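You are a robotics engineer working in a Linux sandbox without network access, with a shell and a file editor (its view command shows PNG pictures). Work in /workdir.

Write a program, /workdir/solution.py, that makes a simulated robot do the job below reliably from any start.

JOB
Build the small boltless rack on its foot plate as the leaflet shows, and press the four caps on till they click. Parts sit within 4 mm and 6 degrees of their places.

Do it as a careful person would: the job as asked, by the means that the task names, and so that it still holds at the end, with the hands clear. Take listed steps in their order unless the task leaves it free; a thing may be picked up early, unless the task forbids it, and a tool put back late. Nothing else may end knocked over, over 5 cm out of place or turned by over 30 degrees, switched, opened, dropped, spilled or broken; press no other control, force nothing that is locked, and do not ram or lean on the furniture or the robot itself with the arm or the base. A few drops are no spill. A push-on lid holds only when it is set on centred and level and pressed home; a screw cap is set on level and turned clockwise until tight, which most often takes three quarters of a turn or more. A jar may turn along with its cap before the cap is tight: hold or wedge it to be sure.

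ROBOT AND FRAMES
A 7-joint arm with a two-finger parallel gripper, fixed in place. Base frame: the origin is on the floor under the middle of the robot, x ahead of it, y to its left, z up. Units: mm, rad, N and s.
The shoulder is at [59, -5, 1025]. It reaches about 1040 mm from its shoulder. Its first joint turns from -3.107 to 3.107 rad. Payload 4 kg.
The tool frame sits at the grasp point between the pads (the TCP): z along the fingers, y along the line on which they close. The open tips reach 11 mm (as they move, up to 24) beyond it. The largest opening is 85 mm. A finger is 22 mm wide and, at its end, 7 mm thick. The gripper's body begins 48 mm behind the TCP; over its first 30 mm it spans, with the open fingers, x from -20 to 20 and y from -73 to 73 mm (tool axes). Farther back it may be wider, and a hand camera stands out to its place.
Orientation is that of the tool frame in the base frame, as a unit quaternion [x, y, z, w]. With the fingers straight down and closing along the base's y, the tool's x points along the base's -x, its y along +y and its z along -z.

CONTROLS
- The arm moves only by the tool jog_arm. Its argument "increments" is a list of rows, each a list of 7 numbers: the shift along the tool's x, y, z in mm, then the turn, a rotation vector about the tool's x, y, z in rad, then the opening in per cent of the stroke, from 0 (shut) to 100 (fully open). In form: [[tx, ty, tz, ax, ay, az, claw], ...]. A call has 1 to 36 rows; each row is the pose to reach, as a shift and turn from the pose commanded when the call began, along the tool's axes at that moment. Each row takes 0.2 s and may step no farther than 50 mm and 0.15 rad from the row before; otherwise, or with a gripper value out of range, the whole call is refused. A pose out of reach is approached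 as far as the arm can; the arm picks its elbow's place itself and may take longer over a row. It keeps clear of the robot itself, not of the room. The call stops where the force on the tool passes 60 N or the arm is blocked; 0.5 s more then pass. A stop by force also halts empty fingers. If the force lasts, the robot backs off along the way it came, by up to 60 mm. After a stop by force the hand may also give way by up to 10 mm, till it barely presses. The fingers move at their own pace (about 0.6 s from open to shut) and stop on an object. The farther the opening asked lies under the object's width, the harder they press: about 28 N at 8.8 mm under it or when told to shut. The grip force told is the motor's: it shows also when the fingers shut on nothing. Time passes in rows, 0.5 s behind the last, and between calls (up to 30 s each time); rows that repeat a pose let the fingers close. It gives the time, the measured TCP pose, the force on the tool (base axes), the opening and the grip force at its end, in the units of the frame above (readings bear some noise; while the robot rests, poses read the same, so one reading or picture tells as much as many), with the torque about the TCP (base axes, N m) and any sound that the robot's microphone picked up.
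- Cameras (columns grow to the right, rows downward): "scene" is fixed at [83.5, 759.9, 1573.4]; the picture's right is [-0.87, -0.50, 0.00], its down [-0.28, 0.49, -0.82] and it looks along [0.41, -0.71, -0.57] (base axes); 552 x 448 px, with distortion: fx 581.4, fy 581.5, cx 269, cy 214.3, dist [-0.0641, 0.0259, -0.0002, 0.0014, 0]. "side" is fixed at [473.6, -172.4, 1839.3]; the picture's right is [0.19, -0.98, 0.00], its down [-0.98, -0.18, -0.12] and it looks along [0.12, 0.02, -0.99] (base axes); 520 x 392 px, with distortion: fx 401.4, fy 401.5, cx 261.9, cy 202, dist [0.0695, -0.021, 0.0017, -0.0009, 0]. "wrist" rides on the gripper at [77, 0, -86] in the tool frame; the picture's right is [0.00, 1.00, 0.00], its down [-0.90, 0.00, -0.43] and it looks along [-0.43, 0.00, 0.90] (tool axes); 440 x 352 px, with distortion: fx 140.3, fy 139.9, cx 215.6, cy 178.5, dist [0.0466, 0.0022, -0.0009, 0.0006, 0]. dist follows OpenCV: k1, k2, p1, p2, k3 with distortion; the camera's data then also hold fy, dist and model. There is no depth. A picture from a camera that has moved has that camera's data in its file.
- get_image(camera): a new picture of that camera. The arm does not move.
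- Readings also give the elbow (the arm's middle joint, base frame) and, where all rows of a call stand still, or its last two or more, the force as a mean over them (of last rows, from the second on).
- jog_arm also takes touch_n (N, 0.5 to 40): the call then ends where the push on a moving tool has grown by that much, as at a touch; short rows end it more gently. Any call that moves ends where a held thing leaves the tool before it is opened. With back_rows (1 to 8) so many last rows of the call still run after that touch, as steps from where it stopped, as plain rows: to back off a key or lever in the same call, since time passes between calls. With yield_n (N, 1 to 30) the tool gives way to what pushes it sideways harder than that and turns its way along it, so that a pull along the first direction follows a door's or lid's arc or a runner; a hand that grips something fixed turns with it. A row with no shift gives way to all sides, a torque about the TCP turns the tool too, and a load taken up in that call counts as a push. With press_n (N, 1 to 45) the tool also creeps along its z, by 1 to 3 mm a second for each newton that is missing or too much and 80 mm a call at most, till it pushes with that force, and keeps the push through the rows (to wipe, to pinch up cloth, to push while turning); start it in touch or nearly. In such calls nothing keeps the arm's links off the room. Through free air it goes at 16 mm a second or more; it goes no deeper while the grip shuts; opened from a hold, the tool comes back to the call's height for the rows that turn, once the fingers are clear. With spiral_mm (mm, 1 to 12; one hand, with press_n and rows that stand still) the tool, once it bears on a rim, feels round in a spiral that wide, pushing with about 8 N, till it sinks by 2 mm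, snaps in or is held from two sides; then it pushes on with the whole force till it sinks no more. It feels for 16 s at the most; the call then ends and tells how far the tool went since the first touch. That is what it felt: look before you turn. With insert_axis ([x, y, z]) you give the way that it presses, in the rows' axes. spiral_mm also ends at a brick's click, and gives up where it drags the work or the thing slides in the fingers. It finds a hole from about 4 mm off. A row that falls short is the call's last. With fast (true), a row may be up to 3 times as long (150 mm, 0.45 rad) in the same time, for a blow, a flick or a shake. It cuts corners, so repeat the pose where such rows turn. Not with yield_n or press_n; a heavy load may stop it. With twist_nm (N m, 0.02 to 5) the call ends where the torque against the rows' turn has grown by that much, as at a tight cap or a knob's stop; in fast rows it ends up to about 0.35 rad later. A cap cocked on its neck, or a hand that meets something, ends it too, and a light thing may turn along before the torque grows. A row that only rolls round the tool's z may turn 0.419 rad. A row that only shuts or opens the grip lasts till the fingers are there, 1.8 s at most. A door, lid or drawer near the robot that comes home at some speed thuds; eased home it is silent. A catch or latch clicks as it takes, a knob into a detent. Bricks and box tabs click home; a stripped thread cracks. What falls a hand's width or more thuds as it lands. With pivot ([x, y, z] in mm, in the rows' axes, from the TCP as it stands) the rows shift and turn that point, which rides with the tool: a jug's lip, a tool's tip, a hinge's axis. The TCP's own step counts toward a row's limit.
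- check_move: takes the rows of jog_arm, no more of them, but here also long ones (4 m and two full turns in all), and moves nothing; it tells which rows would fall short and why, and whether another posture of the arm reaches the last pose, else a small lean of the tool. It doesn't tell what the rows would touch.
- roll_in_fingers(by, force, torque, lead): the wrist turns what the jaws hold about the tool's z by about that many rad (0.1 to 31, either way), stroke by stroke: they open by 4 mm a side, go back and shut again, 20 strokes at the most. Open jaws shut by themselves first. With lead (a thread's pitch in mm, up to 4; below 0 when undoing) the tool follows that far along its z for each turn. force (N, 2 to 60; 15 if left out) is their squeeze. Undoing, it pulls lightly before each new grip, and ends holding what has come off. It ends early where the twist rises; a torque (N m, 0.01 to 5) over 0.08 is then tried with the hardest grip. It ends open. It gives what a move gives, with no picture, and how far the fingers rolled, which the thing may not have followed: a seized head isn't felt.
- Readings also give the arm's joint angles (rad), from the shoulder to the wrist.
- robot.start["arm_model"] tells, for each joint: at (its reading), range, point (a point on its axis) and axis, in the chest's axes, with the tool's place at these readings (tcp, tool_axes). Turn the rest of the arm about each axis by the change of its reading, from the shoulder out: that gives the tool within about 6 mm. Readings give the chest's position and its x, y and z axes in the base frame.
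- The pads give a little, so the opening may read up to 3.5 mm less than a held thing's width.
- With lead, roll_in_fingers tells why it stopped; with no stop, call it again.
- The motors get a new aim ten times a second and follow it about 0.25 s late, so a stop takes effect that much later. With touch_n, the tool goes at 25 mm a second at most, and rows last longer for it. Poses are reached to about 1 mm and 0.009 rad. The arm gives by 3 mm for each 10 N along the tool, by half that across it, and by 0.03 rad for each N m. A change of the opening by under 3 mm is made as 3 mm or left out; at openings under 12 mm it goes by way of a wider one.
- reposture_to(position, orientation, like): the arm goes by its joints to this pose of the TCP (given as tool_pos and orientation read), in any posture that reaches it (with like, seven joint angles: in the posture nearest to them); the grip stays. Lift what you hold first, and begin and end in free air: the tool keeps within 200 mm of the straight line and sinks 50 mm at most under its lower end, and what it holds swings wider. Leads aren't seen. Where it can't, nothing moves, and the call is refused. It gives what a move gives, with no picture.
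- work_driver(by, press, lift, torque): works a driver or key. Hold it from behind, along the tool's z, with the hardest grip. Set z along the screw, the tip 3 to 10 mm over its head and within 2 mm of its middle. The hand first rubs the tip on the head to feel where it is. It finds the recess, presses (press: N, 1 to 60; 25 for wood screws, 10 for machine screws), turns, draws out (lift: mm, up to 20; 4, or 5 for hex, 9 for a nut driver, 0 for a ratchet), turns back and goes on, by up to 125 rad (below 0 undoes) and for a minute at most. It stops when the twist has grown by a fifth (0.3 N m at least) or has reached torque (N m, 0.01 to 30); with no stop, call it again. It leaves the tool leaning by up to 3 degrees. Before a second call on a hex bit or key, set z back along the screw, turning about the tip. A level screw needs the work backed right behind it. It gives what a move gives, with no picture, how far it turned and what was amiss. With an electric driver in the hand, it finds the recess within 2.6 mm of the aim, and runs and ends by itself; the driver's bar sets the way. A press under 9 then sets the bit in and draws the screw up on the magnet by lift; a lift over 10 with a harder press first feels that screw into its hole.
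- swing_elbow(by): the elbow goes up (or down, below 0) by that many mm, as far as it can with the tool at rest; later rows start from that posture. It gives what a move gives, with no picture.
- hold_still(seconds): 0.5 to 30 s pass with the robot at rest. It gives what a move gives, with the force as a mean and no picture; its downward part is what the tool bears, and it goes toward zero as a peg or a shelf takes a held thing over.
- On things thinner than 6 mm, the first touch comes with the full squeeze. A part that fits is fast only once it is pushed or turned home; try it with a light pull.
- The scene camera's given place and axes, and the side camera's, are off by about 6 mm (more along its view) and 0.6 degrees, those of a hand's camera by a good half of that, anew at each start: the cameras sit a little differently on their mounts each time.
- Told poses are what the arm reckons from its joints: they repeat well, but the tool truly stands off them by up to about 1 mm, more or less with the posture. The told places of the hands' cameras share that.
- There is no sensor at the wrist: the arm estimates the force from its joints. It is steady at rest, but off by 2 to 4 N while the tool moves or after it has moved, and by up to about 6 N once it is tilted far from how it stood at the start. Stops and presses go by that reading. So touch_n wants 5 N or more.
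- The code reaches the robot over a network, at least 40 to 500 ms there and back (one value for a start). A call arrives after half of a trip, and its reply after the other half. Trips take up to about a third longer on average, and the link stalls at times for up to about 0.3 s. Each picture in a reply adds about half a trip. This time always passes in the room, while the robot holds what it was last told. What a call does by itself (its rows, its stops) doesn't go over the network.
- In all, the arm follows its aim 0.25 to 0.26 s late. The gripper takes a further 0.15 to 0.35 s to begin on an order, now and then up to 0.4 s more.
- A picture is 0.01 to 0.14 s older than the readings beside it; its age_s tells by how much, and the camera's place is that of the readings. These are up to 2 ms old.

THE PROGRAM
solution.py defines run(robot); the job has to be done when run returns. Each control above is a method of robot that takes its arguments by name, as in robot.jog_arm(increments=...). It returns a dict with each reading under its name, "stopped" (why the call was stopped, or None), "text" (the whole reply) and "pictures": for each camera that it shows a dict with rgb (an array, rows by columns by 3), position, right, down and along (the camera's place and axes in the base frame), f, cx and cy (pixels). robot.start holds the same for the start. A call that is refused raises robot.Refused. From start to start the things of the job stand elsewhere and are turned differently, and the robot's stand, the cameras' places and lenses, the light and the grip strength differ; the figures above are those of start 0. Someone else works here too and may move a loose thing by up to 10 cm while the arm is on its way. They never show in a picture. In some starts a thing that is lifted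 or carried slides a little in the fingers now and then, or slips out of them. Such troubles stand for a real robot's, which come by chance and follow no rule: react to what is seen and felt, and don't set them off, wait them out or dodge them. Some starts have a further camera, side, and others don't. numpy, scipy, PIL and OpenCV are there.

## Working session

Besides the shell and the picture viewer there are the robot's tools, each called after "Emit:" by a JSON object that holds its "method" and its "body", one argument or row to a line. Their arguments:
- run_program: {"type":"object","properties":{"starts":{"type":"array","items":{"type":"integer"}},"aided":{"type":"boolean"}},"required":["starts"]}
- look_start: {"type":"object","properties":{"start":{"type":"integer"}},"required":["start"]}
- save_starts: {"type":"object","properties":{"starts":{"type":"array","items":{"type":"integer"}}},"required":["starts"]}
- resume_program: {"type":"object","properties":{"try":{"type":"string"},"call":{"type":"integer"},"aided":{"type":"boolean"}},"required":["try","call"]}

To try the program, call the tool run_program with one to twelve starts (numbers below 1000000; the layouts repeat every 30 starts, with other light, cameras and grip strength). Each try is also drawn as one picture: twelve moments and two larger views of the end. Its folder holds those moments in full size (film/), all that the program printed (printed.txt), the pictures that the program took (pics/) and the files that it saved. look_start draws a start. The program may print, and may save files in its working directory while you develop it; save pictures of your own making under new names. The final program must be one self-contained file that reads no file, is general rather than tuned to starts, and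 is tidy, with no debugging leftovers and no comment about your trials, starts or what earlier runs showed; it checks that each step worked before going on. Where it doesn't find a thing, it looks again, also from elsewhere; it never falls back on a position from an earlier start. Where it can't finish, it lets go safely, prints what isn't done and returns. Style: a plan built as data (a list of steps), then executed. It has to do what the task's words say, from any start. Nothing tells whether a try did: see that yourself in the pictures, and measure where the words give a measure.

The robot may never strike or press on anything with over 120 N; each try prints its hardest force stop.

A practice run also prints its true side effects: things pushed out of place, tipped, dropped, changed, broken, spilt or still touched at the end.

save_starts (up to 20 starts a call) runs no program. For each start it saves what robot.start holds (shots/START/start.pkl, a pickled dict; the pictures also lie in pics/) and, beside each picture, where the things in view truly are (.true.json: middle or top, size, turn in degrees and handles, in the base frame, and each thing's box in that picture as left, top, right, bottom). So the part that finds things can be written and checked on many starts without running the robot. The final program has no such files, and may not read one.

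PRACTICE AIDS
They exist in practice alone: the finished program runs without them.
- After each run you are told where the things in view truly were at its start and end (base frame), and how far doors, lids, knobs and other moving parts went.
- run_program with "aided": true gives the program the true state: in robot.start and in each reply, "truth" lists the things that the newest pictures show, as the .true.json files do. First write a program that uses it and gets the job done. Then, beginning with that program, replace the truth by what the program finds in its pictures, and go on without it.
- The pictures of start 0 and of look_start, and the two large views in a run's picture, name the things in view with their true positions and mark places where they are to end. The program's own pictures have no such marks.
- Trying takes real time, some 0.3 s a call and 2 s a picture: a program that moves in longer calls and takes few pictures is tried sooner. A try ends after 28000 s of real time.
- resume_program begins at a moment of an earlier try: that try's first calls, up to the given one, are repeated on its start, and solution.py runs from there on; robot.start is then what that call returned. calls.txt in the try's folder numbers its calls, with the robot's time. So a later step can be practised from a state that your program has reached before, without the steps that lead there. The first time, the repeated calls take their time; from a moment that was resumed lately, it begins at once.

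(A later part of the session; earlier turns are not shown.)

```bash
cd /workdir; cat src/c_view.py src/d_find.py
```

```text
# ---------------------------------------------------------------- pictures

# How brightness, greenness and blueness rise from the background into a part of each colour.
CONTRAST = np.array([(0, 4, 0), (1, -4, 0), (-1, -4, 0), (-1.5, 0, 0), (-0.7, 0, 1.2), (0, 0, -1.2)])
BLUR_BIAS = 0.15  # pixels by which blur draws an outline inward


def ramp(value, zero, one):
    return np.clip((value - zero) / (one - zero), 0, 1)


def sample(image, uv):
    """Bilinear samples of an image at an array of pixel positions."""
    flat = uv.reshape(-1, 2).astype(np.float32)
    count = len(flat)
    grid = np.concatenate([flat, np.zeros((-count % 512 or 512, 2), np.float32)]).reshape(-1, 512, 2)
    values = cv2.remap(image, grid, None, cv2.INTER_LINEAR, borderMode=cv2.BORDER_REPLICATE)
    return values.reshape(grid.size // 2, -1)[:count].reshape(uv.shape[:-1] + image.shape[2:])


class Camera:
    """The hand camera's mounting error and the tint in which it sees the table."""

    def __init__(self, pictures):
        self.error = np.eye(4)
        logs = np.concatenate([np.log(cv2.blur(p['rgb'], (5, 5))[::3, ::3].reshape(-1, 3) + 4.0) for p in pictures])
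        tints = logs - logs.mean(1, keepdims=True)
        tints = tints[(logs.mean(1) > 4.2) & (np.abs(tints[:, 2] - tints[:, 0]) < 0.35)]
        self.tint = np.median(tints[tints[:, 1] > np.percentile(tints[:, 1], 96) - 0.025], 0)


class View:
    """One picture of the hand camera, with maps of how well each pixel suits each colour."""

    def __init__(self, camera, picture, tool, opening):
        self.camera, self.tool, self.opening = camera, tool, opening
        self.hand = Boxes([(tool, np.array(finger_boxes(opening) + body_boxes(opening)) + [[-0.7], [0.7]])])
        u, _, v = np.linalg.svd(np.array([picture['right'], picture['down'], picture['along']], float).T)
        self.told = pose(u @ v, picture['position'])
        self.focal = np.array([picture['f'], picture.get('fy', picture['f'])])
        self.middle = np.array([picture['cx'], picture['cy']])
        self.lens = np.array(picture.get('dist', np.zeros(5)), float)
        rgb = picture['rgb'].astype(np.float32)
        self.size = np.array(rgb.shape[1::-1])
        mix = np.array([[1 / 3, -0.5, -1], [1 / 3, 1, 0], [1 / 3, -0.5, 1]], np.float32)
        balanced = (rgb + 4) / np.exp(camera.tint).astype(np.float32)
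        light, green, blue = np.moveaxis(np.log(cv2.GaussianBlur(balanced, (0, 0), 0.7)) @ mix, 2, 0)
        table = (np.abs(green) < 0.04) & (np.abs(blue) < 0.08) & (light > 4)
        level = np.median(light[table]) if table.sum() > 300 else 5.0
        light = light - level
        self.features = balanced @ mix / np.float32(np.exp(level))
        plain = ramp(np.abs(blue), 0.32, 0.2)
        neutral = plain * ramp(green, -0.05, -0.09)
        self.suits = np.stack([
            plain * ramp(green, -0.09, -0.05) * ramp(light, -0.95, -0.65),
            neutral * ramp(light, -0.55, -0.2) * ramp(blue, -0.17, -0.11),
            neutral * ramp(light, -1.2, -0.9) * ramp(light, 0.2, 0.0),
            plain * np.maximum(ramp(light, -0.65, -0.9), neutral * ramp(light, -0.3, -0.6)),
            ramp(blue, 0.2, 0.36),
            ramp(blue, -0.3, -0.45),
            np.ones_like(light)], 2).astype(np.float32)
        self.clear = self.suits * self.unhidden()[..., None]

    def unhidden(self):
        """Mask of the pixels that the hand does not cover."""
        pixels = np.stack(np.meshgrid(*[np.arange(1.5, n, 4) for n in self.size]), -1)
        flat = cv2.undistortPoints((pixels.reshape(-1, 1, 2) - self.middle) / self.focal, np.eye(3), self.lens)[:, 0]
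        covered = self.hand.hide(self.eye, apply(self.T, 400 * np.c_[flat, np.ones(len(flat))]))
        covered = cv2.dilate(covered.reshape(pixels.shape[:2]).astype(np.uint8), np.ones((3, 3)))
        return 1 - cv2.resize(covered, tuple(self.size), interpolation=cv2.INTER_NEAREST)

    @property
    def T(self):
        return self.told @ self.camera.error

    @property
    def eye(self):
        return self.T[:3, 3]

    def project(self, points):
        """Pixel positions of points, and which of them fall into the picture."""
        local = apply(inv(self.T), points)
        depth = np.maximum(local[..., 2], 1e-3)
        x, y = local[..., 0] / depth, local[..., 1] / depth
        r2 = x * x + y * y
        ahead = (depth > 10) & (r2 < ((self.size / self.focal) ** 2).sum() / 3)
        r2 = np.minimum(r2, 9)
        k1, k2, p1, p2, k3 = self.lens
        radial = 1 + r2 * (k1 + r2 * (k2 + r2 * k3))
        uv = np.stack([x * radial + 2 * p1 * x * y + p2 * (r2 + 2 * x * x),
                       y * radial + 2 * p2 * x * y + p1 * (r2 + 2 * y * y)], -1) * self.focal + self.middle
        return uv, ahead & (uv > 3).all(-1) & (uv < self.size - 4).all(-1)

    def sees(self, points, blockers):
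        """Which points are in the picture and hidden neither by the hand nor by the blockers."""
        seen = self.project(points)[1]
        for boxes in (self.hand, blockers):
            seen[seen] = ~boxes.hide(self.eye, points[seen])
        return seen


def visible_edges(view, shape, T, blockers):
    """The edge samples of a shape that show in a view.

    Returns the points and directions in the shape's frame, a direction along the brighter
    or only visible face, the colours, and which samples lie on the outline.
    """
    eye = apply(inv(T), view.eye)
    rays = eye - shape.marks[:, :3]
    squares = (rays ** 2).sum(1)
    e = np.r_[shape.edges, shape.marks[(squares < 280 ** 2) & ((rays * shape.marks[:, 6:9]).sum(1) > squares / 1000)]]
    sight = unit(eye - e[:, :3])
    n1, n2 = e[:, 6:9], e[:, 9:12]
    f1, f2 = (sight * n1).sum(1), (sight * n2).sum(1)
    outline = f1 * f2 < 0
    brighter = (n1 - n2) @ T[2, :3]
    crease = (np.minimum(f1, f2) > 0.25) & (np.abs(brighter) > 0.6)
    keep = outline | crease
    keep[keep] = view.sees(apply(T, (e[:, :3] + 0.25 * (n1 + n2))[keep]), blockers)
    first = np.where(outline, f1 > 0, brighter > 0)[:, None]
    inward = np.where(outline[:, None], -(n1 + n2), np.where(first, -n2, -n1))
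    return e[keep, :3], e[keep, 3:6], inward[keep], e[keep, 12].astype(int), outline[keep]


def pad_edges(opening):
    """Edge samples of the finger pads in the tool frame, in the form of visible_edges."""
    w, tip = opening / 2, tip_reach(opening)
    rows = []
    for s in (-1, 1):
        rows += [((11, s * (w + y), tip - 37.7), Y, Z, False) for y in (2, 3, 4, 5, 6)]
        rows += [((11, s * (w + 1.3), tip - z), Z, s * Y, False) for z in range(8, 35, 3)]
        rows += [((-11, s * (w + 0.3), tip - z), Z, X, True) for z in range(6, 30, 3)]
        rows += [((x, s * (w + 0.3), tip), X, -Z, True) for x in range(-6, 7, 3)]
    points, along, inward, outline = (np.array(column) for column in zip(*rows))
    return points, along, inward, np.full(len(rows), DARK), outline


def match_edges(view, T, edges, reach):
    """Looks across each edge sample for its edge in the picture, some `reach` pixels each way.

    Returns the points, their outward pixel normals, the offsets found and their weights.
    """
    points, along, inward, colours, outline = edges
    P = apply(T, points)
    uv = view.project(P)[0]
    tangent = view.project(apply(T, points + along))[0] - uv
    density = np.minimum(1, 1.5 * np.linalg.norm(tangent, axis=1))
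    tangent = unit(tangent)
    normal = tangent[:, ::-1] * (1, -1)
    normal *= -np.sign(((view.project(apply(T, points + inward))[0] - uv) * normal).sum(1))[:, None]
    half = math.ceil(4 * reach) + 5
    offsets = np.arange(-half, half + 1) / 2
    line = uv[:, None] + offsets[:, None] * normal[:, None]
    profile = sum(sample(view.features, line + s * tangent[:, None]) for s in (-0.8, 0.8)) / 2
    contrast = np.where(outline[:, None], CONTRAST[colours], (1, 0, 0))
    rise = np.maximum((profile[:, :-2] - profile[:, 2:]) * contrast[:, None], 0)
    strength = np.linalg.norm(rise, axis=2)
    suits = sample(view.suits, line)[np.arange(len(uv)), :, colours]
    inside = np.maximum(suits[:, :-8], suits[:, 2:-6])
    before, middle, after = strength[:, 2:-4], strength[:, 3:-3], strength[:, 4:-2]
    score = (middle >= before) * (middle > after) * ramp(middle, 0.03, 0.15) * (0.1 + 0.9 * inside)
    beyond = np.minimum(suits[:, 7:-1], suits[:, 8:])
    score *= 1 - 0.5 * beyond * outline[:, None]
    best = (score * (1 + middle) * np.exp(-0.5 * (offsets[4:-4] / reach) ** 2)).argmax(1)
    a, b, c, weight = (v[np.arange(len(uv)), best] for v in (before, middle, after, score))
    found = offsets[4:-4][best] + 0.25 * np.clip((a - c) / np.minimum(a - 2 * b + c, -1e-6), -1, 1)
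    return P, normal, found + BLUR_BIAS * outline, weight, density


def stiffness(T, move, twist, pivot=(0, 0, 0)):
    """Information matrix of a pose that is known to `move` mm and `twist` rad about a pivot, in the axes of T."""
    R = T[:3, :3].T
    lever = np.cross(np.eye(3), np.asarray(pivot, float)).T
    rows = np.block([[R, R @ lever], [np.zeros((3, 3)), R]]) / np.r_[move * np.ones(3), twist * np.ones(3)][:, None]
    return rows.T @ rows


RESTING = stiffness(np.eye(4), (30, 30, 0.15), (0.002, 0.002, 1))
UPRIGHT = stiffness(np.eye(4), (30, 30, 10), (0.01, 0.01, 1))
FREE = stiffness(np.eye(4), 20, 0.3)


def edge_terms(view, T, centre, edges, reach):
    """Offsets of edge samples, their weights, and their slopes for moves of the thing and of the camera."""
    P, normal, found, weight, density = match_edges(view, T, edges, reach)
    local = apply(inv(view.T), P)
    slope = normal * view.focal / local[:, 2:]
    slope = np.c_[slope, -(slope * local[:, :2]).sum(1) / local[:, 2]]
    pull = slope @ view.T[:3, :3].T
    return found, weight * density, np.c_[pull, np.cross(P - centre, pull)], -np.c_[slope, np.cross(local, slope)]


def fit(priors, views, scenery, reaches=(3, 2, 1.5, 1, 0.7), calibrate=False):
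    """Moves parts, and if asked the camera on its mount, till their edges meet those in the views.

    priors maps each part to the information matrix that ties it to its present pose;
    scenery lists the other things that may hide them.
    """
    if not views:
        return
    parts, camera = list(priors), views[0].camera
    ties = [priors[p] for p in parts] + [stiffness(np.eye(4), 3, 0.006)]
    moved, mount = np.zeros((len(ties), 6)), 6 * len(parts) + np.arange(6)
    moved[-1] = calibrate * np.r_[camera.error[:3, 3], rotvec(camera.error[:3, :3])]
    for stage, reach in enumerate(reaches):
        if stage % 2 == 0:
            blockers = Boxes([(p.T, p.shape.boxes) for p in dict.fromkeys(parts + list(scenery))])
            shown = [(i, view, visible_edges(view, part.shape, part.T, blockers))
                     for i, part in enumerate(parts) for view in views]
        terms = []
        for i, view, edges in shown:
            if len(edges[0]) >= 6:
                found, weight, by_part, by_camera = edge_terms(view, parts[i].T, parts[i].centre, edges, reach)
                terms.append((found, weight, np.c_[by_part, calibrate * by_camera], np.r_[6 * i + np.arange(6), mount]))
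        for view in views if calibrate else ():
            found, weight, _, by_camera = edge_terms(view, view.tool, 0, pad_edges(view.opening), reach + 1)
            terms.append((found, 8 * weight, by_camera, mount))
        step = np.zeros(moved.size)
        for _ in range(4):
            H, g = np.zeros((moved.size,) * 2), np.zeros(moved.size)
            for k, tie in enumerate(ties):
                H[6 * k:6 * k + 6, 6 * k:6 * k + 6] = tie
                g[6 * k:6 * k + 6] = -tie @ moved[k]
            for found, weight, J, columns in terms:
                w = weight / (1 + ((found - J @ step[columns]) / (0.6 * reach)) ** 2) ** 2 / reach ** 2
                H[np.ix_(columns, columns)] += J.T @ (J * w[:, None])
                g[columns] += J.T @ (found * w)
            step = np.linalg.solve(H, g)
        step = step.reshape(-1, 6)
        moved += step
        for part, d in zip(parts, step):
            part.T = shift(d[:3]) @ about(part.centre, turn(d[3:])) @ part.T
        camera.error = camera.error @ pose(turn(step[-1, 3:]), step[-1, :3])


def agreement(part, views, scenery):
    """How well a part's pose explains the views.

    Returns the share of its outline found in place, the share of its faces that show
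    in their colour, and how many outline samples could be judged.
    """
    blockers = Boxes([(p.T, p.shape.boxes) for p in dict.fromkeys([part] + list(scenery))])
    faces = part.shape.faces
    P, N = apply(part.T, faces[:, :3] + 0.3 * faces[:, 3:6]), faces[:, 3:6] @ part.T[:3, :3].T
    met = judged = coloured = area = 0.0
    for view in views:
        edges = visible_edges(view, part.shape, part.T, blockers)
        if len(edges[0]) >= 6:
            _, _, found, weight, density = match_edges(view, part.T, edges, 1.0)
            counted = density * edges[4]
            met += (counted * ramp(weight, 0.05, 0.4) * ramp(np.abs(found), 1.4, 0.6)).sum()
            judged += counted.sum()
        facing = (unit(view.eye - P) * N).sum(1)
        seen = facing > 0.1
        seen[seen] = view.sees(P[seen], blockers)
        size = (facing * np.minimum(1, 1.5 * view.focal[0] / np.linalg.norm(view.eye - P, axis=1)) ** 2)[seen]
        suits = sample(view.suits, view.project(P[seen])[0])
        coloured += (size * suits[np.arange(len(size)), faces[seen, 6].astype(int)]).sum()
        area += size.sum()
    return met / max(judged, 1e-6), coloured / max(area, 1e-6), judged


# ---------------------------------------------------------------- finding things

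CELL = 4.0
FLOOR_PLAN = np.stack(np.meshgrid(np.arange(40, 1160, CELL), np.arange(-880, 880, CELL), indexing='ij'), -1)
LAYERS = TABLE + np.arange(4, 200, CELL)


def at_height(xy, z):
    return np.concatenate([xy, np.full(xy.shape[:-1] + (1,), z)], -1)


def evidence(points, views, blockers=Boxes([])):
    """For each point and colour, the share of the views of it that show this colour; and their number."""
    flat = points.reshape(-1, 3)
    total = np.zeros((len(flat), 7), np.float32)
    for view in views:
        uv, seen = view.project(flat)
        seen[seen] = ~blockers.hide(view.eye, flat[seen])
        total[seen] += sample(view.clear, uv[seen])
    total = total.reshape(points.shape[:-1] + (7,))
    return total[..., :6] / np.maximum(total[..., 6:], 1), total[..., 6]


def table_top(views):
    """Mask of the table on the floor plan."""
    green = ndimage.binary_opening(evidence(at_height(FLOOR_PLAN, TABLE), views)[0][..., GREEN] > 0.6, iterations=3)
    labels, count = ndimage.label(green)
    sizes = np.bincount(labels.ravel())
    mask = np.zeros(green.shape, np.uint8)
    cells = np.argwhere(green & (sizes[labels] > 0.1 * sizes[1:].max(initial=0)))
    if len(cells):
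        cv2.fillConvexPoly(mask, cv2.convexHull(cells[:, ::-1].astype(np.int32)), 1)
    return mask > 0


def quality(part, views, scenery):
    """One figure for how well the views bear a part's pose out; about 0.8 where it is right."""
    outline, colour, judged = agreement(part, views, scenery)
    return outline * ramp(colour, 0.2, 0.6) * ramp(judged, 5, 25)


def best_fit(shape, guesses, prior, views, scenery):
    """Fits each guessed pose, and returns the part that fits best with its quality."""
    fitted = []
    for T in guesses:
        part = Part(shape, T)
        near = sorted((v for v in views if sample(v.clear, v.project(part.centre[None])[0])[0, 6] > 0.5
                       and v.project(part.centre)[1]), key=lambda v: np.linalg.norm(v.eye - part.centre))[:8]
        fit({part: prior}, near, scenery, (3, 2, 1.5, 1))
        fitted.append((quality(part, near, scenery), len(fitted), part, near))
    finalists = []
    for _, _, part, near in sorted(fitted, reverse=True)[:3]:
        fit({part: prior}, near, scenery, (1.5, 1, 0.7))
        finalists.append((quality(part, views, scenery), len(finalists), part))
    score, _, part = max(finalists)
    return part, score


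def plausible(part, others):
    """Whether a part would rest on something, and not lie deep inside another one."""
    solids = Boxes([(p.T, p.shape.solid) for p in others])
    points = apply(part.T, part.shape.points)
    rests = TABLE - 8 < points[:, 2].min() < TABLE + 22 or solids.distance(points).min() < 4
    return rests and np.mean(solids.distance(part.centre + 0.6 * (points - part.centre)) < 0) < 0.35


def rectangles(patch, half, count=3):
    """The best places (x, y, yaw) for a rectangle in a map of a colour."""
    span = np.arange(-(n := math.ceil((np.hypot(*half) + 20) / CELL)), n + 1) * CELL
    dx, dy = np.meshgrid(span, span, indexing='ij')
    best, yaws = np.full(patch.shape, -1.0), np.zeros(patch.shape)
    for yaw in np.arange(0, np.pi, np.pi / 60):
        c, s = math.cos(yaw), math.sin(yaw)
        beyond = np.maximum(np.abs(c * dx + s * dy) - half[0], np.abs(c * dy - s * dx) - half[1])
        inside, rim, ring = beyond < 0, (beyond < 0) & (beyond > -16), (beyond >= 0) & (beyond < 16)
        kernel = 0.5 * inside / inside.sum() + 0.5 * rim / rim.sum() - 0.8 * ring / ring.sum()
        score = cv2.filter2D(patch, -1, kernel.astype(np.float32), borderType=cv2.BORDER_CONSTANT)
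        yaws[score > best] = yaw
        best = np.maximum(best, score)
    peaks = np.argwhere((best == ndimage.maximum_filter(best, 15)) & (best > 0.2))
    peaks = sorted(map(tuple, peaks), key=lambda cell: -best[cell])[:count]
    return [(*FLOOR_PLAN[cell], yaws[cell]) for cell in peaks]


def find_flat(shape, views, known, table):
    """Looks for the plate, the deck, the holder or the leaflet."""
    solids = Boxes([(p.T, p.shape.solid) for p in known])
    half = (210, 20) if shape is LEAFLET else shape.high[:2]
    for lift in (0, 25, 130, 165) if shape is DECK else (0,):
        points = at_height(FLOOR_PLAN[table], TABLE + lift + (2 if shape is LEAFLET else 12))
        patch = np.zeros(table.shape, np.float32)
        patch[table] = evidence(points, views)[0][:, shape.colour] * (solids.distance(points, 5) > 0)
        guesses = []
        for x, y, yaw in rectangles(patch, half):
            if shape is LEAFLET:
                yaw += np.pi * (y * math.cos(yaw) < x * math.sin(yaw))
                foot = pose(turn(Z, yaw), (x, y, TABLE)) @ pose(turn(X, -LEAFLET_LEAN), (0, -20, 5))
                guesses += [foot @ shift((slide, 0, 0)) for slide in (-15, 0, 15)]
            else:
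                turns = (0, np.pi / 2) if shape is HOLDER else (0,)
                guesses += [pose(turn(Z, yaw + more), (x, y, TABLE + lift)) for more in turns]
        if guesses:
            part, score = best_fit(shape, guesses, FREE if lift else RESTING, views, known)
            if shape is DECK:
                tilted, better = best_fit(shape, [part.T], FREE, views, known)
                part, score = (tilted, better) if better > score + 0.08 else (part, score)
            if score > 0.3 and (shape is LEAFLET or plausible(part, known)):
                return part
    return None


def carve(views, region):
    """Indices of the cells over a region of the floor plan through which the table is not seen."""
    columns = np.argwhere(region)
    cells = []
    for k, z in enumerate(LAYERS):
        left, green = np.arange(len(columns)), np.zeros(len(columns))
        points = at_height(FLOOR_PLAN[region], z)
        for view in views:
            uv, seen = view.project(points[left])
            green[left[seen]] += sample(view.clear, uv[seen])[:, GREEN]
            left = left[green[left] < 1.5]
        cells.append(np.c_[columns[left], np.full(len(left), k)])
    return np.concatenate(cells)


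def slender_cells(colour, cells, views, known):
    """Centres and weights of the cells that belong to something small of a colour, not yet known."""
    points = np.c_[FLOOR_PLAN[cells[:, 0], cells[:, 1]], LAYERS[cells[:, 2]]]
    share = evidence(points, views)[0][:, colour]
    maybe = share > 0.25
    for part in known:
        margin = 12 if part.shape is LEAFLET else 3
        maybe[maybe] = Boxes([(part.T, part.shape.solid)]).distance(points[maybe], 15) > margin
    cells, points = cells[maybe], points[maybe]
    share, count = evidence(points, views, Boxes([(p.T, p.shape.solid) for p in known]))
    volume = np.zeros(FLOOR_PLAN.shape[:2] + LAYERS.shape, np.float32)
    volume[tuple(cells.T)] = ramp(share[:, colour], 0.4, 0.9) * (count > 1.5)
    contrast = ndimage.uniform_filter(volume, 3) - 1.5 * ndimage.uniform_filter(volume, 15, mode='constant')
    weight = contrast[tuple(cells.T)]
    return points[weight > 0.15], weight[weight > 0.15]


def strongest_rod(points, weight, length, rng):
    """Middle, axis and members of the rod of that length which holds most of the weighted points."""
    seeds = points[rng.choice(len(points), (2, 6000), p=weight / weight.sum())]
    spans = np.linalg.norm(seeds[1] - seeds[0], axis=1)
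    pairs = seeds[:, (spans > 0.25 * length) & (spans < length)][:, :500]
    middles = np.r_[pairs.mean(0), at_height(seeds[0, :100, :2], TABLE + length / 2)]
    axes = np.r_[unit(pairs[1] - pairs[0]), np.tile(Z, (100, 1))]

    def members(middle, axis, radius):
        along = (points - middle) @ axis
        return (np.abs(along) < length / 2 + 6) & (((points - middle) ** 2).sum(1) - along ** 2 < radius ** 2)

    middle, axis = max(zip(middles, axes), key=lambda rod: weight[members(*rod, 10)].sum())
    for _ in range(4):
        inside = members(middle, axis, 15)
        if inside.sum() < 5:
            break
        mean = np.average(points[inside], 0, weight[inside])
        axis = np.linalg.eigh(np.cov(points[inside].T, aweights=weight[inside]))[1][:, 2]
        middle = mean + axis * np.percentile((points[inside] - mean) @ axis, (2, 98)).mean()
    return middle, axis, members(middle, axis, 18)


def rod_guesses(shape, middle, axis):
    """Poses of a post or beam round a rod, and the prior to fit them with."""
    if shape is POST and abs(axis[2]) > 0.96:
        return [pose(turn(Z, yaw), (*middle[:2], TABLE + base))
                for yaw in np.arange(6) * np.pi / 6 for base in (0, 15)], UPRIGHT
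    guesses = []
    for direction in (axis, -axis) if shape is POST else (axis,):
        side = unit(np.cross(Z, direction) + 1e-6)
        up = np.cross(direction, side)
        for roll in (0, 0.8, np.pi / 2, 2.4) if shape is POST else np.arange(4) * np.pi / 2:
            frame = np.c_[side, up, direction] if shape is POST else np.c_[direction, side, up]
            T = pose(turn(direction, roll) @ frame, middle) @ shift(-shape.middle)
            sunk = TABLE - apply(T, shape.corners)[:, 2].min()
            guesses += [shift(Z * rise) @ T for rise in ((sunk, 0) if -12 < sunk < -4 else (max(sunk, 0),))]
    return guesses, FREE


def cap_guesses(middle):
    lies = [np.eye(3), turn(X, np.pi / 2)]
    guesses = []
    for lie, yaws in zip(lies, (3, 6)):
        for yaw in np.arange(yaws) * np.pi / 6:
            T = pose(turn(Z, yaw) @ lie, middle) @ shift(-CAP.middle)
            guesses.append(shift(Z * max(TABLE - apply(T, CAP.corners)[:, 2].min(), -3)) @ T)
    return guesses, stiffness(np.eye(4), 10, (0.1, 0.1, 1))


def stands_on_table(part):
    return part.T[2, 2] > 0.9999 and abs(part.T[2, 3] - TABLE) < 2


def settle(part, views, scenery):
    """Sets a part level, and down on the table if that is near, unless the views speak against it."""
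    R = part.T[:3, :3]
    k = np.abs(R[2]).argmax()
    level = about(part.centre, aligning(R[:, k] * np.sign(R[2, k]), Z)) @ part.T
    hover = apply(level, part.shape.corners)[:, 2].min() - TABLE
    if abs(R[2, k]) < 0.97 or hover < -4.5 and part.shape is POST and k != 2:
        return
    T, prior = (shift(-hover * Z) @ level, RESTING) if hover < 7 else (level, UPRIGHT)
    trial, score = best_fit(part.shape, [T], prior, views, scenery)
    if score > quality(part, views, scenery) - 0.04:
        part.T = trial.T


def find_small(shape, count, cells, views, known):
    """Looks for so many posts, beams or caps, however they lie."""
    points, weight = slender_cells(shape.colour, cells, views, known)
    rng, found = np.random.default_rng(len(points)), []
    for _ in range(count + 5):
        if len(found) == count or len(points) < 10:
            break
        if shape is CAP:
            near = np.linalg.norm(points - points[weight.argmax()], axis=1) < 18
            middle = np.average(points[near], 0, weight[near])
            used, (guesses, prior) = np.linalg.norm(points - middle, axis=1) < 24, cap_guesses(middle)
        else:
            middle, axis, used = strongest_rod(points, weight, (shape.high - shape.low).max(), rng)
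            guesses, prior = rod_guesses(shape, middle, axis)
        part, score = best_fit(shape, guesses, prior, views, known + found)
        if score > 0.45 and plausible(part, known + found):
            settle(part, views, known + found)
            found.append(part)
            used |= Boxes([(part.T, shape.solid)]).distance(points) < 8
        points, weight = points[~used], weight[~used]
    return found


def find_missing(parts, views, table, region):
    """Adds to the list of parts whatever of the job is not in it and shows in the views."""
    cells = None
    for shape, count in WANTED.items():
        missing = count - sum(p.shape is shape for p in parts)
        if missing and shape in (POST, BEAM, CAP):
            cells = carve(views, region) if cells is None else cells
            parts += find_small(shape, missing, cells, views, parts)
        elif missing and (part := find_flat(shape, views, parts, table)):
            parts.append(part)
```

```bash
cd /workdir; cat src/e_plan.py src/f_arm.py
```

```text
# ---------------------------------------------------------------- grips and paths

UPPER_ARM, FOREARM, HAND_LENGTH = 420.8, 314.4, 309.5
CAMERA_PLACE = np.array([77.0, 0, -86])
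FACING_OUT = np.diag([1.0, -1, -1])
MAX_LEAN = 1.17
METRIC = np.array([600, 1, 1, 250, 250, 200])

Grips = namedtuple('Grips', 'G width contact cost')
Move = namedtuple('Move', 'part G width contact roll opening rise goal final')


@functools.cache
def hand_points(opening):
    """Points on the hand at an opening, and the room that each should keep."""
    fingers = finger_boxes(opening)
    groups = [(skin(fingers[:4], 7.5), 0), (skin(fingers[4:], 14), 2),
              (skin(body_boxes(opening) + CAMERA_BOXES, 18), 4)]
    return np.concatenate([p for p, _ in groups]), np.concatenate([np.full(len(p), r) for p, r in groups])


def each(Ts, points):
    """The points in each of a stack of frames."""
    return np.einsum('nij,pj->npi', Ts[:, :3, :3], points) + Ts[:, None, :3, 3]


def raised(Ts, height):
    Ts = np.array(Ts)
    Ts[..., 2, 3] += height
    return Ts


@functools.cache
def grips(shape):
    """All the tool poses, in a shape's frame, in which the pads can hold it."""
    places = {
        POST: [(0, 20, (0, 0, z)) for z in (148, 136, 80, 50)] + [(1, 20, (0, 0, z)) for z in (148, 136, 115, 80, 50)],
        BEAM: [(axis, width, (x, 0, 12)) for axis, width in ((1, 12), (2, 24)) for x in (0, -30, 30, -60, 60)],
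        DECK: [(0, 3, (x, y, 24)) for x in (0, -85.3, 85.3) for y in (0, -20, 20, -38, 38)],
        CAP: [(axis, 27, (0, 0, 8.5)) for axis in (0, 1)]}[shape]
    depths = {POST: (2, 8, 16), BEAM: (0, 4, 9), DECK: (0, 5, 10), CAP: (-3, 0, 3, 5.5)}[shape]
    solid, body = Boxes([(np.eye(4), shape.solid)]), Boxes([(np.eye(4), shape.boxes if shape is DECK else shape.solid)])
    pad = np.array([(x, 0, -z) for x in centred(-11, 11, 2.2) for z in centred(0, 37, 2.2)])
    rows = []
    for (axis, width, contact), sign, depth in itertools.product(places, (1, -1), depths):
        closing, first = sign * np.eye(3)[axis], np.eye(3)[(axis + 1) % 3]
        tip = tip_reach(width)
        along = np.array([turn(closing, angle) @ first for angle in np.arange(32) * np.pi / 16])
        G = np.array([pose(np.c_[np.cross(closing, z), closing, z], contact - z * (tip - depth)) for z in along])
        free = solid.distance(each(G, hand_points(width + 2)[0]), 5).min(1) > 0.5
        area = (body.distance(each(G, pad + tip * Z), 1) < 0).sum(1) * 2.2 ** 2
        rows += [(g, width, contact, 200 / a) for g, a in zip(G[free], area[free]) if a > 110]
    return Grips(*(np.array(column, float) for column in zip(*rows)))


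def resting_poses(shape):
    """The ways in which a shape can be set down on the table to be gripped anew, each with a cost."""
    lies = {POST: [(np.eye(3), 0), (turn(X, np.pi / 2), 1)],
            BEAM: [(np.eye(3), 0), (turn(X, np.pi / 2), 1), (turn(X, -np.pi / 2), 1)],
            DECK: [(np.eye(3), 0)],
            CAP: [(np.eye(3), 0), (turn(X, np.pi / 2), 1), (turn(Y, np.pi / 2), 1)]}[shape]
    poses = []
    for (R, cost), yaw in itertools.product(lies, np.arange(12) * np.pi / 6):
        T = pose(turn(Z, yaw) @ R) @ shift(-shape.middle)
        poses.append((raised(T, TABLE - apply(T, shape.corners)[:, 2].min()), cost))
    return poses


class Planner:
    """Chooses grips and paths that the arm can reach and that keep clear of the parts."""

    def __init__(self, shoulder, parts):
        self.shoulder, self.parts = shoulder, parts

    def posture(self, Ts):
        """Joint angles with the elbow up, the distance of the wrist, and the places of elbow and wrist."""
        wrist = Ts[:, :3, 3] - HAND_LENGTH * Ts[:, :3, 2]
        w = wrist - self.shoulder
        span = np.linalg.norm(w, axis=1)
        q1 = np.arctan2(w[:, 1], w[:, 0])
        q4 = np.arccos(np.clip((span ** 2 - UPPER_ARM ** 2 - FOREARM ** 2) / (2 * UPPER_ARM * FOREARM), -1, 1))
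        q2 = np.arccos(w[:, 2] / span) - np.arctan2(FOREARM * np.sin(q4), UPPER_ARM + FOREARM * np.cos(q4))
        zero = np.zeros_like(q1)
        out, left = np.c_[np.cos(q1), np.sin(q1), zero], np.c_[-np.sin(q1), np.cos(q1), zero]
        forearm = out * np.sin(q2 + q4)[:, None] + Z * np.cos(q2 + q4)[:, None]
        M = np.stack([np.cross(left, forearm), left, forearm], 1) @ Ts[:, :3, :3] * (-1, -1, 1)
        q = np.c_[q1, q2, zero, q4, -np.arctan2(M[:, 1, 2], M[:, 0, 2]), np.arccos(np.clip(M[:, 2, 2], -1, 1)),
                  -np.arctan2(M[:, 2, 1], -M[:, 2, 0])]
        return q, span, wrist - FOREARM * forearm, wrist

    def strain(self, Ts):
        """How awkward tool poses are for the arm; infinite where it cannot safely take them."""
        q, span, _, _ = self.posture(Ts)
        q = np.c_[q[:, :4], np.abs(q[:, 4:])]
        lean = np.arccos(np.clip(-Ts[:, 2, 2], -1, 1))
        cost = (2 * ramp(span, 680, 728) ** 2 + ramp(q[:, 1], 0.3, 0.1) + ramp(q[:, 5], 0.7, 0.3)
                + ramp(q[:, 5], 1.7, 1.95) + 0.1 * q[:, 6] + ramp(q[:, 6], 2.1, 2.8) + ramp(q[:, 4], 1.0, 2.0))
        able = ((span < 728) & (q[:, 1] > 0.02) & (q[:, 3] < 2.4) & (q[:, 4] < 2.0) & (q[:, 5] > 0.28)
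                & (q[:, 5] < 1.95) & (q[:, 6] < 2.8) & (lean < MAX_LEAN))
        return np.where(able, cost + 0.8 * lean ** 2, np.inf)

    def room(self, *left_out):
        return Boxes([(p.T, p.shape.solid) for p in self.parts if p not in left_out])

    def clearance(self, Ts, opening, room, load=None):
        """Least distance of hand, arm and load (points in the tool frame) from the room and the table."""
        points, keep = hand_points(round(opening))
        if load is not None:
            points, keep = np.r_[points, load], np.r_[keep, np.zeros(len(load))]
        points = each(Ts, points)
        hand = (np.minimum(room.distance(points, 30), points[..., 2] - TABLE + 0.5) - keep).min(1)
        _, _, elbow, wrist = self.posture(Ts)
        links = np.concatenate([each(Ts, -np.outer(spaced(190, HAND_LENGTH, 30), Z)), np.stack(
            [wrist + (elbow - wrist) * share for share in np.linspace(0.1, 0.7, 7)], 1)], 1)
        return np.minimum(hand, np.minimum(room.distance(links, 90), links[..., 2] - TABLE).min(1) - 60)

    def polar(self, point):
        p = point - self.shoulder
        return math.atan2(p[1], p[0]), math.hypot(*p[:2])

    def coordinates(self, T):
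        """Bearing, radius, height, two angles of lean and the roll of a tool pose."""
        bearing, radius = self.polar(T[:3, 3])
        R = turn(Z, -bearing) @ T[:3, :3]
        lean = aligning(-Z, R[:, 2])
        upright = lean.T @ R
        return np.r_[bearing, radius, T[2, 3], rotvec(lean)[:2], math.atan2(upright[1, 0], upright[0, 0])]

    def poses(self, coordinates):
        bearing, radius, height, lean_x, lean_y, roll = np.atleast_2d(coordinates).T
        R = (Rotation.from_rotvec(np.outer(bearing, Z)) * Rotation.from_rotvec(np.c_[lean_x, lean_y, 0 * roll])
             * Rotation.from_rotvec(np.outer(roll, Z)))
        Ts = np.tile(np.eye(4), (len(roll), 1, 1))
        Ts[:, :3, :3] = R.as_matrix() @ FACING_OUT
        Ts[:, :3, 3] = np.c_[self.shoulder[:2] + radius[:, None] * np.c_[np.cos(bearing), np.sin(bearing)], height]
        return Ts

    def route(self, start, goal, opening, room, load=None):
        """Corners (as coordinates) of a short free path between two tool poses, or None.

        The room to spare must grow with the way from either end, least of all on the way straight up.
        """
        a, b = self.coordinates(start), self.coordinates(goal)
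        at_a, at_b = self.clearance(np.array([start, goal]), opening, room, load)

        def length(p, q):
            return np.linalg.norm((q - p) * METRIC, axis=-1)

        def allowed(path):
            Ts = self.poses(path)
            good = np.isfinite(self.strain(Ts)) | (np.minimum(length(path, a), length(path, b)) < 30)
            from_a, from_b = (np.linalg.norm((path - end) * METRIC * (1, 1, 0.08, 1, 1, 1), axis=1) for end in (a, b))
            need = np.minimum(18, np.minimum(at_a + 0.15 * from_a, at_b + 0.15 * from_b)) - 1
            good[good] = self.clearance(Ts[good], opening, room, load) > need[good]
            return good

        def free(p, q):
            path = np.linspace(p, q, math.ceil(length(p, q) / 14) + 1)
            Ts = self.poses(path)
            smooth = np.abs(np.diff(self.posture(Ts)[0][:, 6])).max(initial=0) < 1
            return smooth and allowed(path[::4]).all() and allowed(path).all()

        def vias(end):
            options = np.array([[end[0], end[1] - pull, end[2] + rise, *turned]
                                for rise in (30, 70, 120, 180, 240, 310) for pull in (0, 60, 140, 240)
                                for turned in (end[3:], (0, -0.4, end[5] / 2), (0, -0.8, end[5] / 2))])
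            return np.r_[[end], options[allowed(options)]]

        outs, ins = vias(a), vias(b)
        out_free = functools.cache(lambda i: i == 0 or free(a, outs[i]))
        in_free = functools.cache(lambda j: j == 0 or free(ins[j], b))
        cost = length(outs, a)[:, None] + length(outs[:, None], ins[None]) + length(ins, b)[None]
        cost += 0.5 * (outs[:, None, 2] + ins[None, :, 2])
        tries = 0
        for i, j in zip(*np.unravel_index(np.argsort(cost, None), cost.shape)):
            if out_free(i) and in_free(j):
                if free(outs[i], ins[j]):
                    return [a] + [outs[i]] * int(i > 0) + [ins[j]] * int(j > 0) + [b]
                tries += 1
                if tries > 700:
                    break
        return None

    def viewpoints(self, point, height, opening):
        """Free tool poses from which the camera sees a point aslant, from its right and from its left."""
        bearing, radius = self.polar(point)
        for side in (-1, 1):
            options = np.array([(bearing + side * 120 / radius, radius - back, point[2] + height + more, 0, -lean, 0)
                                for more in (0, 30, 60, 100, 140, 190)
                                for back, lean in ((0, -0.2), (40, 0), (80, 0), (110, 0.3), (150, 0.6))])
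            Ts = self.poses(options)
            cost = self.strain(Ts) + options[:, 2] / 60
            cost[self.clearance(Ts, opening, self.room()) < 22] = np.inf
            if np.isfinite(cost.min()):
                yield Ts[cost.argmin()]

    def pressing_pose(self, cap):
        """The tool pose in which the tips of the shut fingers bear on the middle of a cap."""
        top = apply(cap.T, CAP.high * Z)
        Ts = self.poses([(self.polar(top)[0], 0, 0, 0, -lean, roll)
                         for lean in (0, 0.1, 0.2, 0.3, 0.4, 0.6) for roll in (0, -1.5, 1.5)])
        corners = each(Ts, [(x, y, tip_reach(0)) for x in (-11, 11) for y in (-7.5, 7.5)])
        lowest = corners[..., 2] < corners[..., 2].min(1, keepdims=True) + 0.5
        Ts[:, :3, 3] += top - (corners * lowest[..., None]).sum(1) / lowest.sum(1, keepdims=True)
        cost = self.strain(raised(Ts, 15)) + self.strain(raised(Ts, -15)) + 1.5 * np.abs(Ts[:, :2, 2]).sum(1)
        cost[self.clearance(raised(Ts, 3), 0, self.room(cap)) < 2] = np.inf
        return Ts[cost.argmin()] if np.isfinite(cost.min()) else None

    @staticmethod
    def rise(shape, T, tool):
        """How far the open hand must go up from its grip to be well clear of the part."""
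        return max(45.0, apply(T, shape.corners)[:, 2].max() - tool[2, 3] + 50)

    def approachable(self, part, T, tool, width, slacks, least_rise=0.0):
        """The widest opening with which the hand can come down on a part at pose T, or None."""
        rise = max(least_rise, self.rise(part.shape, T, tool))
        column = np.array([raised(tool, h) for h in spaced(0, rise, 12)])
        if not np.isfinite(self.strain(column)).all():
            return None
        room = self.room(part)
        if self.clearance(column[:1], width, room)[0] < 1.5:
            return None
        itself = Boxes([(T, part.shape.solid)])
        for slack in slacks:
            opening = max(13, width + 2 * slack)
            if self.clearance(column, opening, room).min() > 1.5 and \
                    itself.distance(each(column[2:], hand_points(round(opening))[0]), 5).min() > 1:
                return opening
        return None

    def liftable(self, part):
        """Whether nothing lies on a part."""
        room, points = self.room(part), apply(part.T, part.shape.points)
        return all(room.distance(points + h * Z, 5).min() > -3 for h in (8, 16, 24, 32))

    def holding_cost(self, shape, T, g):
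        """Cost of each grip for a part at pose T: the arm's strain and the leverage of the weight."""
        lever = np.linalg.norm(((g.contact - shape.middle) @ T[:3, :3].T)[:, :2], axis=1)
        return self.strain(T @ g.G) + lever / 70

    def pick_costs(self, part):
        """Cost of each grip, and its best roll: a hand that is rolled a little reaches farther."""
        g = grips(part.shape)
        costs, rolls = [], []
        for angle in (0, -0.08, 0.08, -0.16, 0.16):
            R = Rotation.from_rotvec(g.G[:, :3, 0] * angle).as_matrix()
            roll = np.tile(np.eye(4), (len(R), 1, 1))
            roll[:, :3, :3], roll[:, :3, 3] = R, g.contact - np.einsum('nij,nj->ni', R, g.contact)
            rolled = g._replace(G=roll @ g.G)
            above = self.strain(raised(part.T @ rolled.G, 50))
            costs.append(self.holding_cost(part.shape, part.T, rolled) + 0.3 * above + 3 * (angle != 0) + 15 * abs(angle))
            rolls.append(roll)
        best = np.argmin(costs, 0)
        return np.min(costs, 0) + g.cost, np.array(rolls)[best, np.arange(len(best))]

    def place_costs(self, shape, goal, hover):
        """Cost of each grip at a goal; the camera should see the foot and the slots of a post."""
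        g = grips(shape)
        cost = self.holding_cost(shape, goal, g) + 0.3 * self.strain(raised(goal @ g.G, hover))
        if shape is POST:
            offset = (g.G[:, :3, :3] @ CAMERA_PLACE + g.G[:, :3, 3])[:, :2]
            cost += 2 * ramp((offset * unit(g.G[:, :2, 0])).sum(1), 70, 10) + (148 - g.contact[:, 2]) / 60
            cost += 0.8 * np.abs(g.G[:, 1, 1])
        return cost

    def options(self, part, goals, hover, final):
        """Yields (cost, move) for ways to bring a part to one of the goals, each given as (pose, cost)."""
        g = grips(part.shape)
        pick, rolls = self.pick_costs(part)
        costs = np.array([pick + extra + (self.place_costs(part.shape, goal, hover) if final else
                                          self.holding_cost(part.shape, goal, g)) for goal, extra in goals])
        opening = functools.cache(lambda k: self.approachable(
            part, part.T, part.T @ rolls[k] @ g.G[k], g.width[k], (11, 7, 4)))
        order = np.argsort(costs, None)[:min(1500, np.isfinite(costs).sum())]
        for i, k in zip(*np.unravel_index(order, costs.shape)):
            goal = goals[i][0]
            if opening(k) and self.approachable(part, goal, goal @ g.G[k], g.width[k], (3.5,), hover):
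                tool = part.T @ rolls[k] @ g.G[k]
                yield costs[i, k], Move(part, g.G[k], g.width[k], g.contact[k], rolls[k], opening(k),
                                        self.rise(part.shape, part.T, tool), goal, final)

    def connected(self, options, hover):
        """The first of the options whose part can also be carried from where it is to its goal."""
        for cost, move in itertools.islice(options, 12):
            part = move.part
            start, end = raised(part.T @ move.roll @ move.G, 30), raised(move.goal @ move.G, hover)
            if self.route(start, end, move.width, self.room(part), apply(inv(move.G), part.shape.points)):
                return cost, move
        return np.inf, None

    def free_spots(self, part, table, count=5):
        """Places on the table with most room round them, well within reach."""
        inland = ndimage.distance_transform_edt(table)[::5, ::5] * CELL
        xy = FLOOR_PLAN[::5, ::5]
        radius = np.linalg.norm(xy - self.shoulder[:2], axis=2)
        room = self.room(part)
        space = np.min([room.distance(at_height(xy, TABLE + z), 170) for z in (10, 60)], 0)
        size = np.linalg.norm(part.shape.high[:2])
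        score = np.minimum(np.minimum(space, 1.5 * inland - 30), 130 + size) - 0.25 * np.abs(radius - 540)
        score -= 0.04 * np.linalg.norm(xy - part.centre[:2], axis=2)
        spots = []
        for _ in range(count):
            spots.append(xy[np.unravel_index(score.argmax(), score.shape)])
            score[np.linalg.norm(xy - spots[-1], axis=2) < 90] = -np.inf
        return spots

    def free_rests(self, part, table):
        """Poses in which a part can rest on the table clear of the others, each with a cost."""
        room = self.room(part)
        rests = [(shift((*spot, 0)) @ T, cost)
                 for spot in self.free_spots(part, table) for T, cost in resting_poses(part.shape)]
        return [(T, cost) for T, cost in rests if room.distance(apply(T, part.shape.points)).min() > 25]

    def refuges(self, part, in_hand, width, table):
        """Yields the poses in which the held part can be set down, the handiest first."""
        rests = self.free_rests(part, table)
        costs = [self.strain(T[None] @ inv(in_hand))[0] + cost + gap(T, part.T)[1] for T, cost in rests]
        for k in np.argsort(costs):
            T = rests[k][0]
            if np.isfinite(costs[k]) and self.approachable(part, T, T @ inv(in_hand), width, (3.5,), 20):
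                yield T

    def stopovers(self, part, goals, hover, table):
        """Resting poses on the table, each with the cost of going on from there to a goal."""
        shape, g = part.shape, grips(part.shape)
        tips = np.array([(x, 0, 24) for x in (-11, 11)])
        onward = np.min([self.place_costs(shape, goal, hover) + extra for goal, extra in goals], 0) + g.cost
        stops = self.free_rests(part, table)
        if not stops:
            return []
        hold = np.array([np.where(each(T @ g.G, tips)[..., 2].min(1) > TABLE + 1, self.holding_cost(shape, T, g), np.inf)
                         + cost / 2 for T, cost in stops])
        rest = (hold + onward).min(1)
        rest = np.minimum(rest, (hold + (hold + rest[:, None]).min(0) + g.cost).min(1) + 5)
        return [(T, cost + more) for (T, cost), more in zip(stops, rest) if np.isfinite(more)]

    def choose(self, parts, goals, hover, table):
        """The best next move to bring one of the parts to a goal, by way of the table if need be."""
        parts = [p for p in parts if self.liftable(p)] or parts
        best = min((self.connected(self.options(p, goals, hover, True), hover) for p in parts),
                   key=lambda option: option[0], default=(np.inf, None))
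        for part in parts if best[0] > 8 else ():
            stops = self.stopovers(part, goals, hover, table)
            cost, move = self.connected(self.options(part, stops, 20, False), 20) if stops else (np.inf, None)
            best = min(best, (cost + 2, move), key=lambda option: option[0])
        return best[1]


# ---------------------------------------------------------------- the arm


class Trouble(Exception):
    """Something did not go as expected; the scene needs a new look."""


class Arm:
    """The robot's controls, in terms of tool poses in the base frame."""

    def __init__(self, robot):
        self.robot, self.claw, self.clicked = robot, 100.0, False
        self.note(robot.start)
        joints = np.array(robot.start['arm_model']['point']) + robot.start['chest position']
        self.shoulder = np.r_[joints[0, :2], joints[1, 2]]

    def note(self, reply):
        self.tool = pose(Rotation.from_quat(reply['orientation']).as_matrix(), reply['tool_pos'])
        self.opening, self.joints = reply['width'], np.array(reply['joint angles'])
        self.clicked |= any(line.startswith('heard') and ('snap' in line or 'click' in line)
                            for line in reply['text'].splitlines())

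    def jog(self, Ts, **options):
        """One call through the poses. Returns the reply, whose 'stopped' tells of a touch."""
        steps = inv(self.tool) @ np.array(Ts)
        rows = np.c_[steps[:, :3, 3], rotvec(steps[:, :3, :3]), np.full(len(steps), self.claw)]
        try:
            reply = self.robot.jog_arm(increments=rows.tolist(), **options)
        except self.robot.Refused as refusal:
            raise Trouble(f'a move was refused: {refusal}') from None
        self.note(reply)
        if 'left the tool' in (reply['stopped'] or ''):
            raise Trouble('the part fell out of the fingers')
        if 'out of reach' in reply['text']:
            raise Trouble('a pose was out of reach')
        if reply['stopped'] and not options:
            raise Trouble(f'the arm was stopped: {reply["stopped"]}')
        return reply

    def follow(self, Ts):
        """Goes through poses in free air, in as many calls as it takes, each of which ends at rest."""
        while len(Ts):
            turned = np.linalg.norm(rotvec((inv(self.tool) @ Ts)[:, :3, :3]), axis=1)
            count = min(33, max(1, np.argmax(np.r_[turned, 9] > 2.6)))
            self.jog(np.r_[Ts[:count], [Ts[:count][-1]] * 3])
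            Ts = Ts[count:]

    def line(self, T, step):
        distance, angle = gap(self.tool, T)
        count = max(1, math.ceil(max(distance / step, angle / min(0.1, step / 100))))
        twist = rotvec(self.tool[:3, :3].T @ T[:3, :3])
        return np.array([pose(self.tool[:3, :3] @ turn(twist, s), (1 - s) * self.tool[:3, 3] + s * T[:3, 3])
                         for s in np.arange(1, count + 1) / count])

    def move(self, T, step=20):
        self.follow(self.line(T, step))

    def reach(self, T):
        """Moves to a near pose unless the tool is as near to it as the arm can get it."""
        for _ in range(2):
            distance, angle = gap(self.tool, T)
            if distance > 1.2 or angle > 0.01:
                self.move(T, 10)

    def feel(self, T, force=7, step=2.5):
        """Moves straight to a pose unless something is touched first; tells whether it was."""
        while True:
            path = self.line(T, step)
            if self.jog(path[:36], touch_n=force)['stopped']:
                return True
            if len(path) <= 36:
                return False

    def bear_down(self, force):
        """Presses straight down with a force for two seconds."""
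        self.jog([self.tool] * 10, press_n=force, insert_axis=(-self.tool[2, :3]).tolist())

    def grip(self, opening):
        """Sets the fingers; zero squeezes."""
        self.claw = min(100.0, opening / 0.85)
        self.jog([self.tool] * 3)

    def reposture(self, T, joints):
        """Goes to a pose by the joints, into the posture nearest to the given one."""
        try:
            self.note(self.robot.reposture_to(position=T[:3, 3].tolist(), like=joints.tolist(),
                                              orientation=Rotation.from_matrix(T[:3, :3]).as_quat().tolist()))
        except self.robot.Refused:
            return False
        return True

    def picture(self):
        return self.robot.get_image(camera='wrist')['pictures']['wrist'], self.tool, self.opening
```

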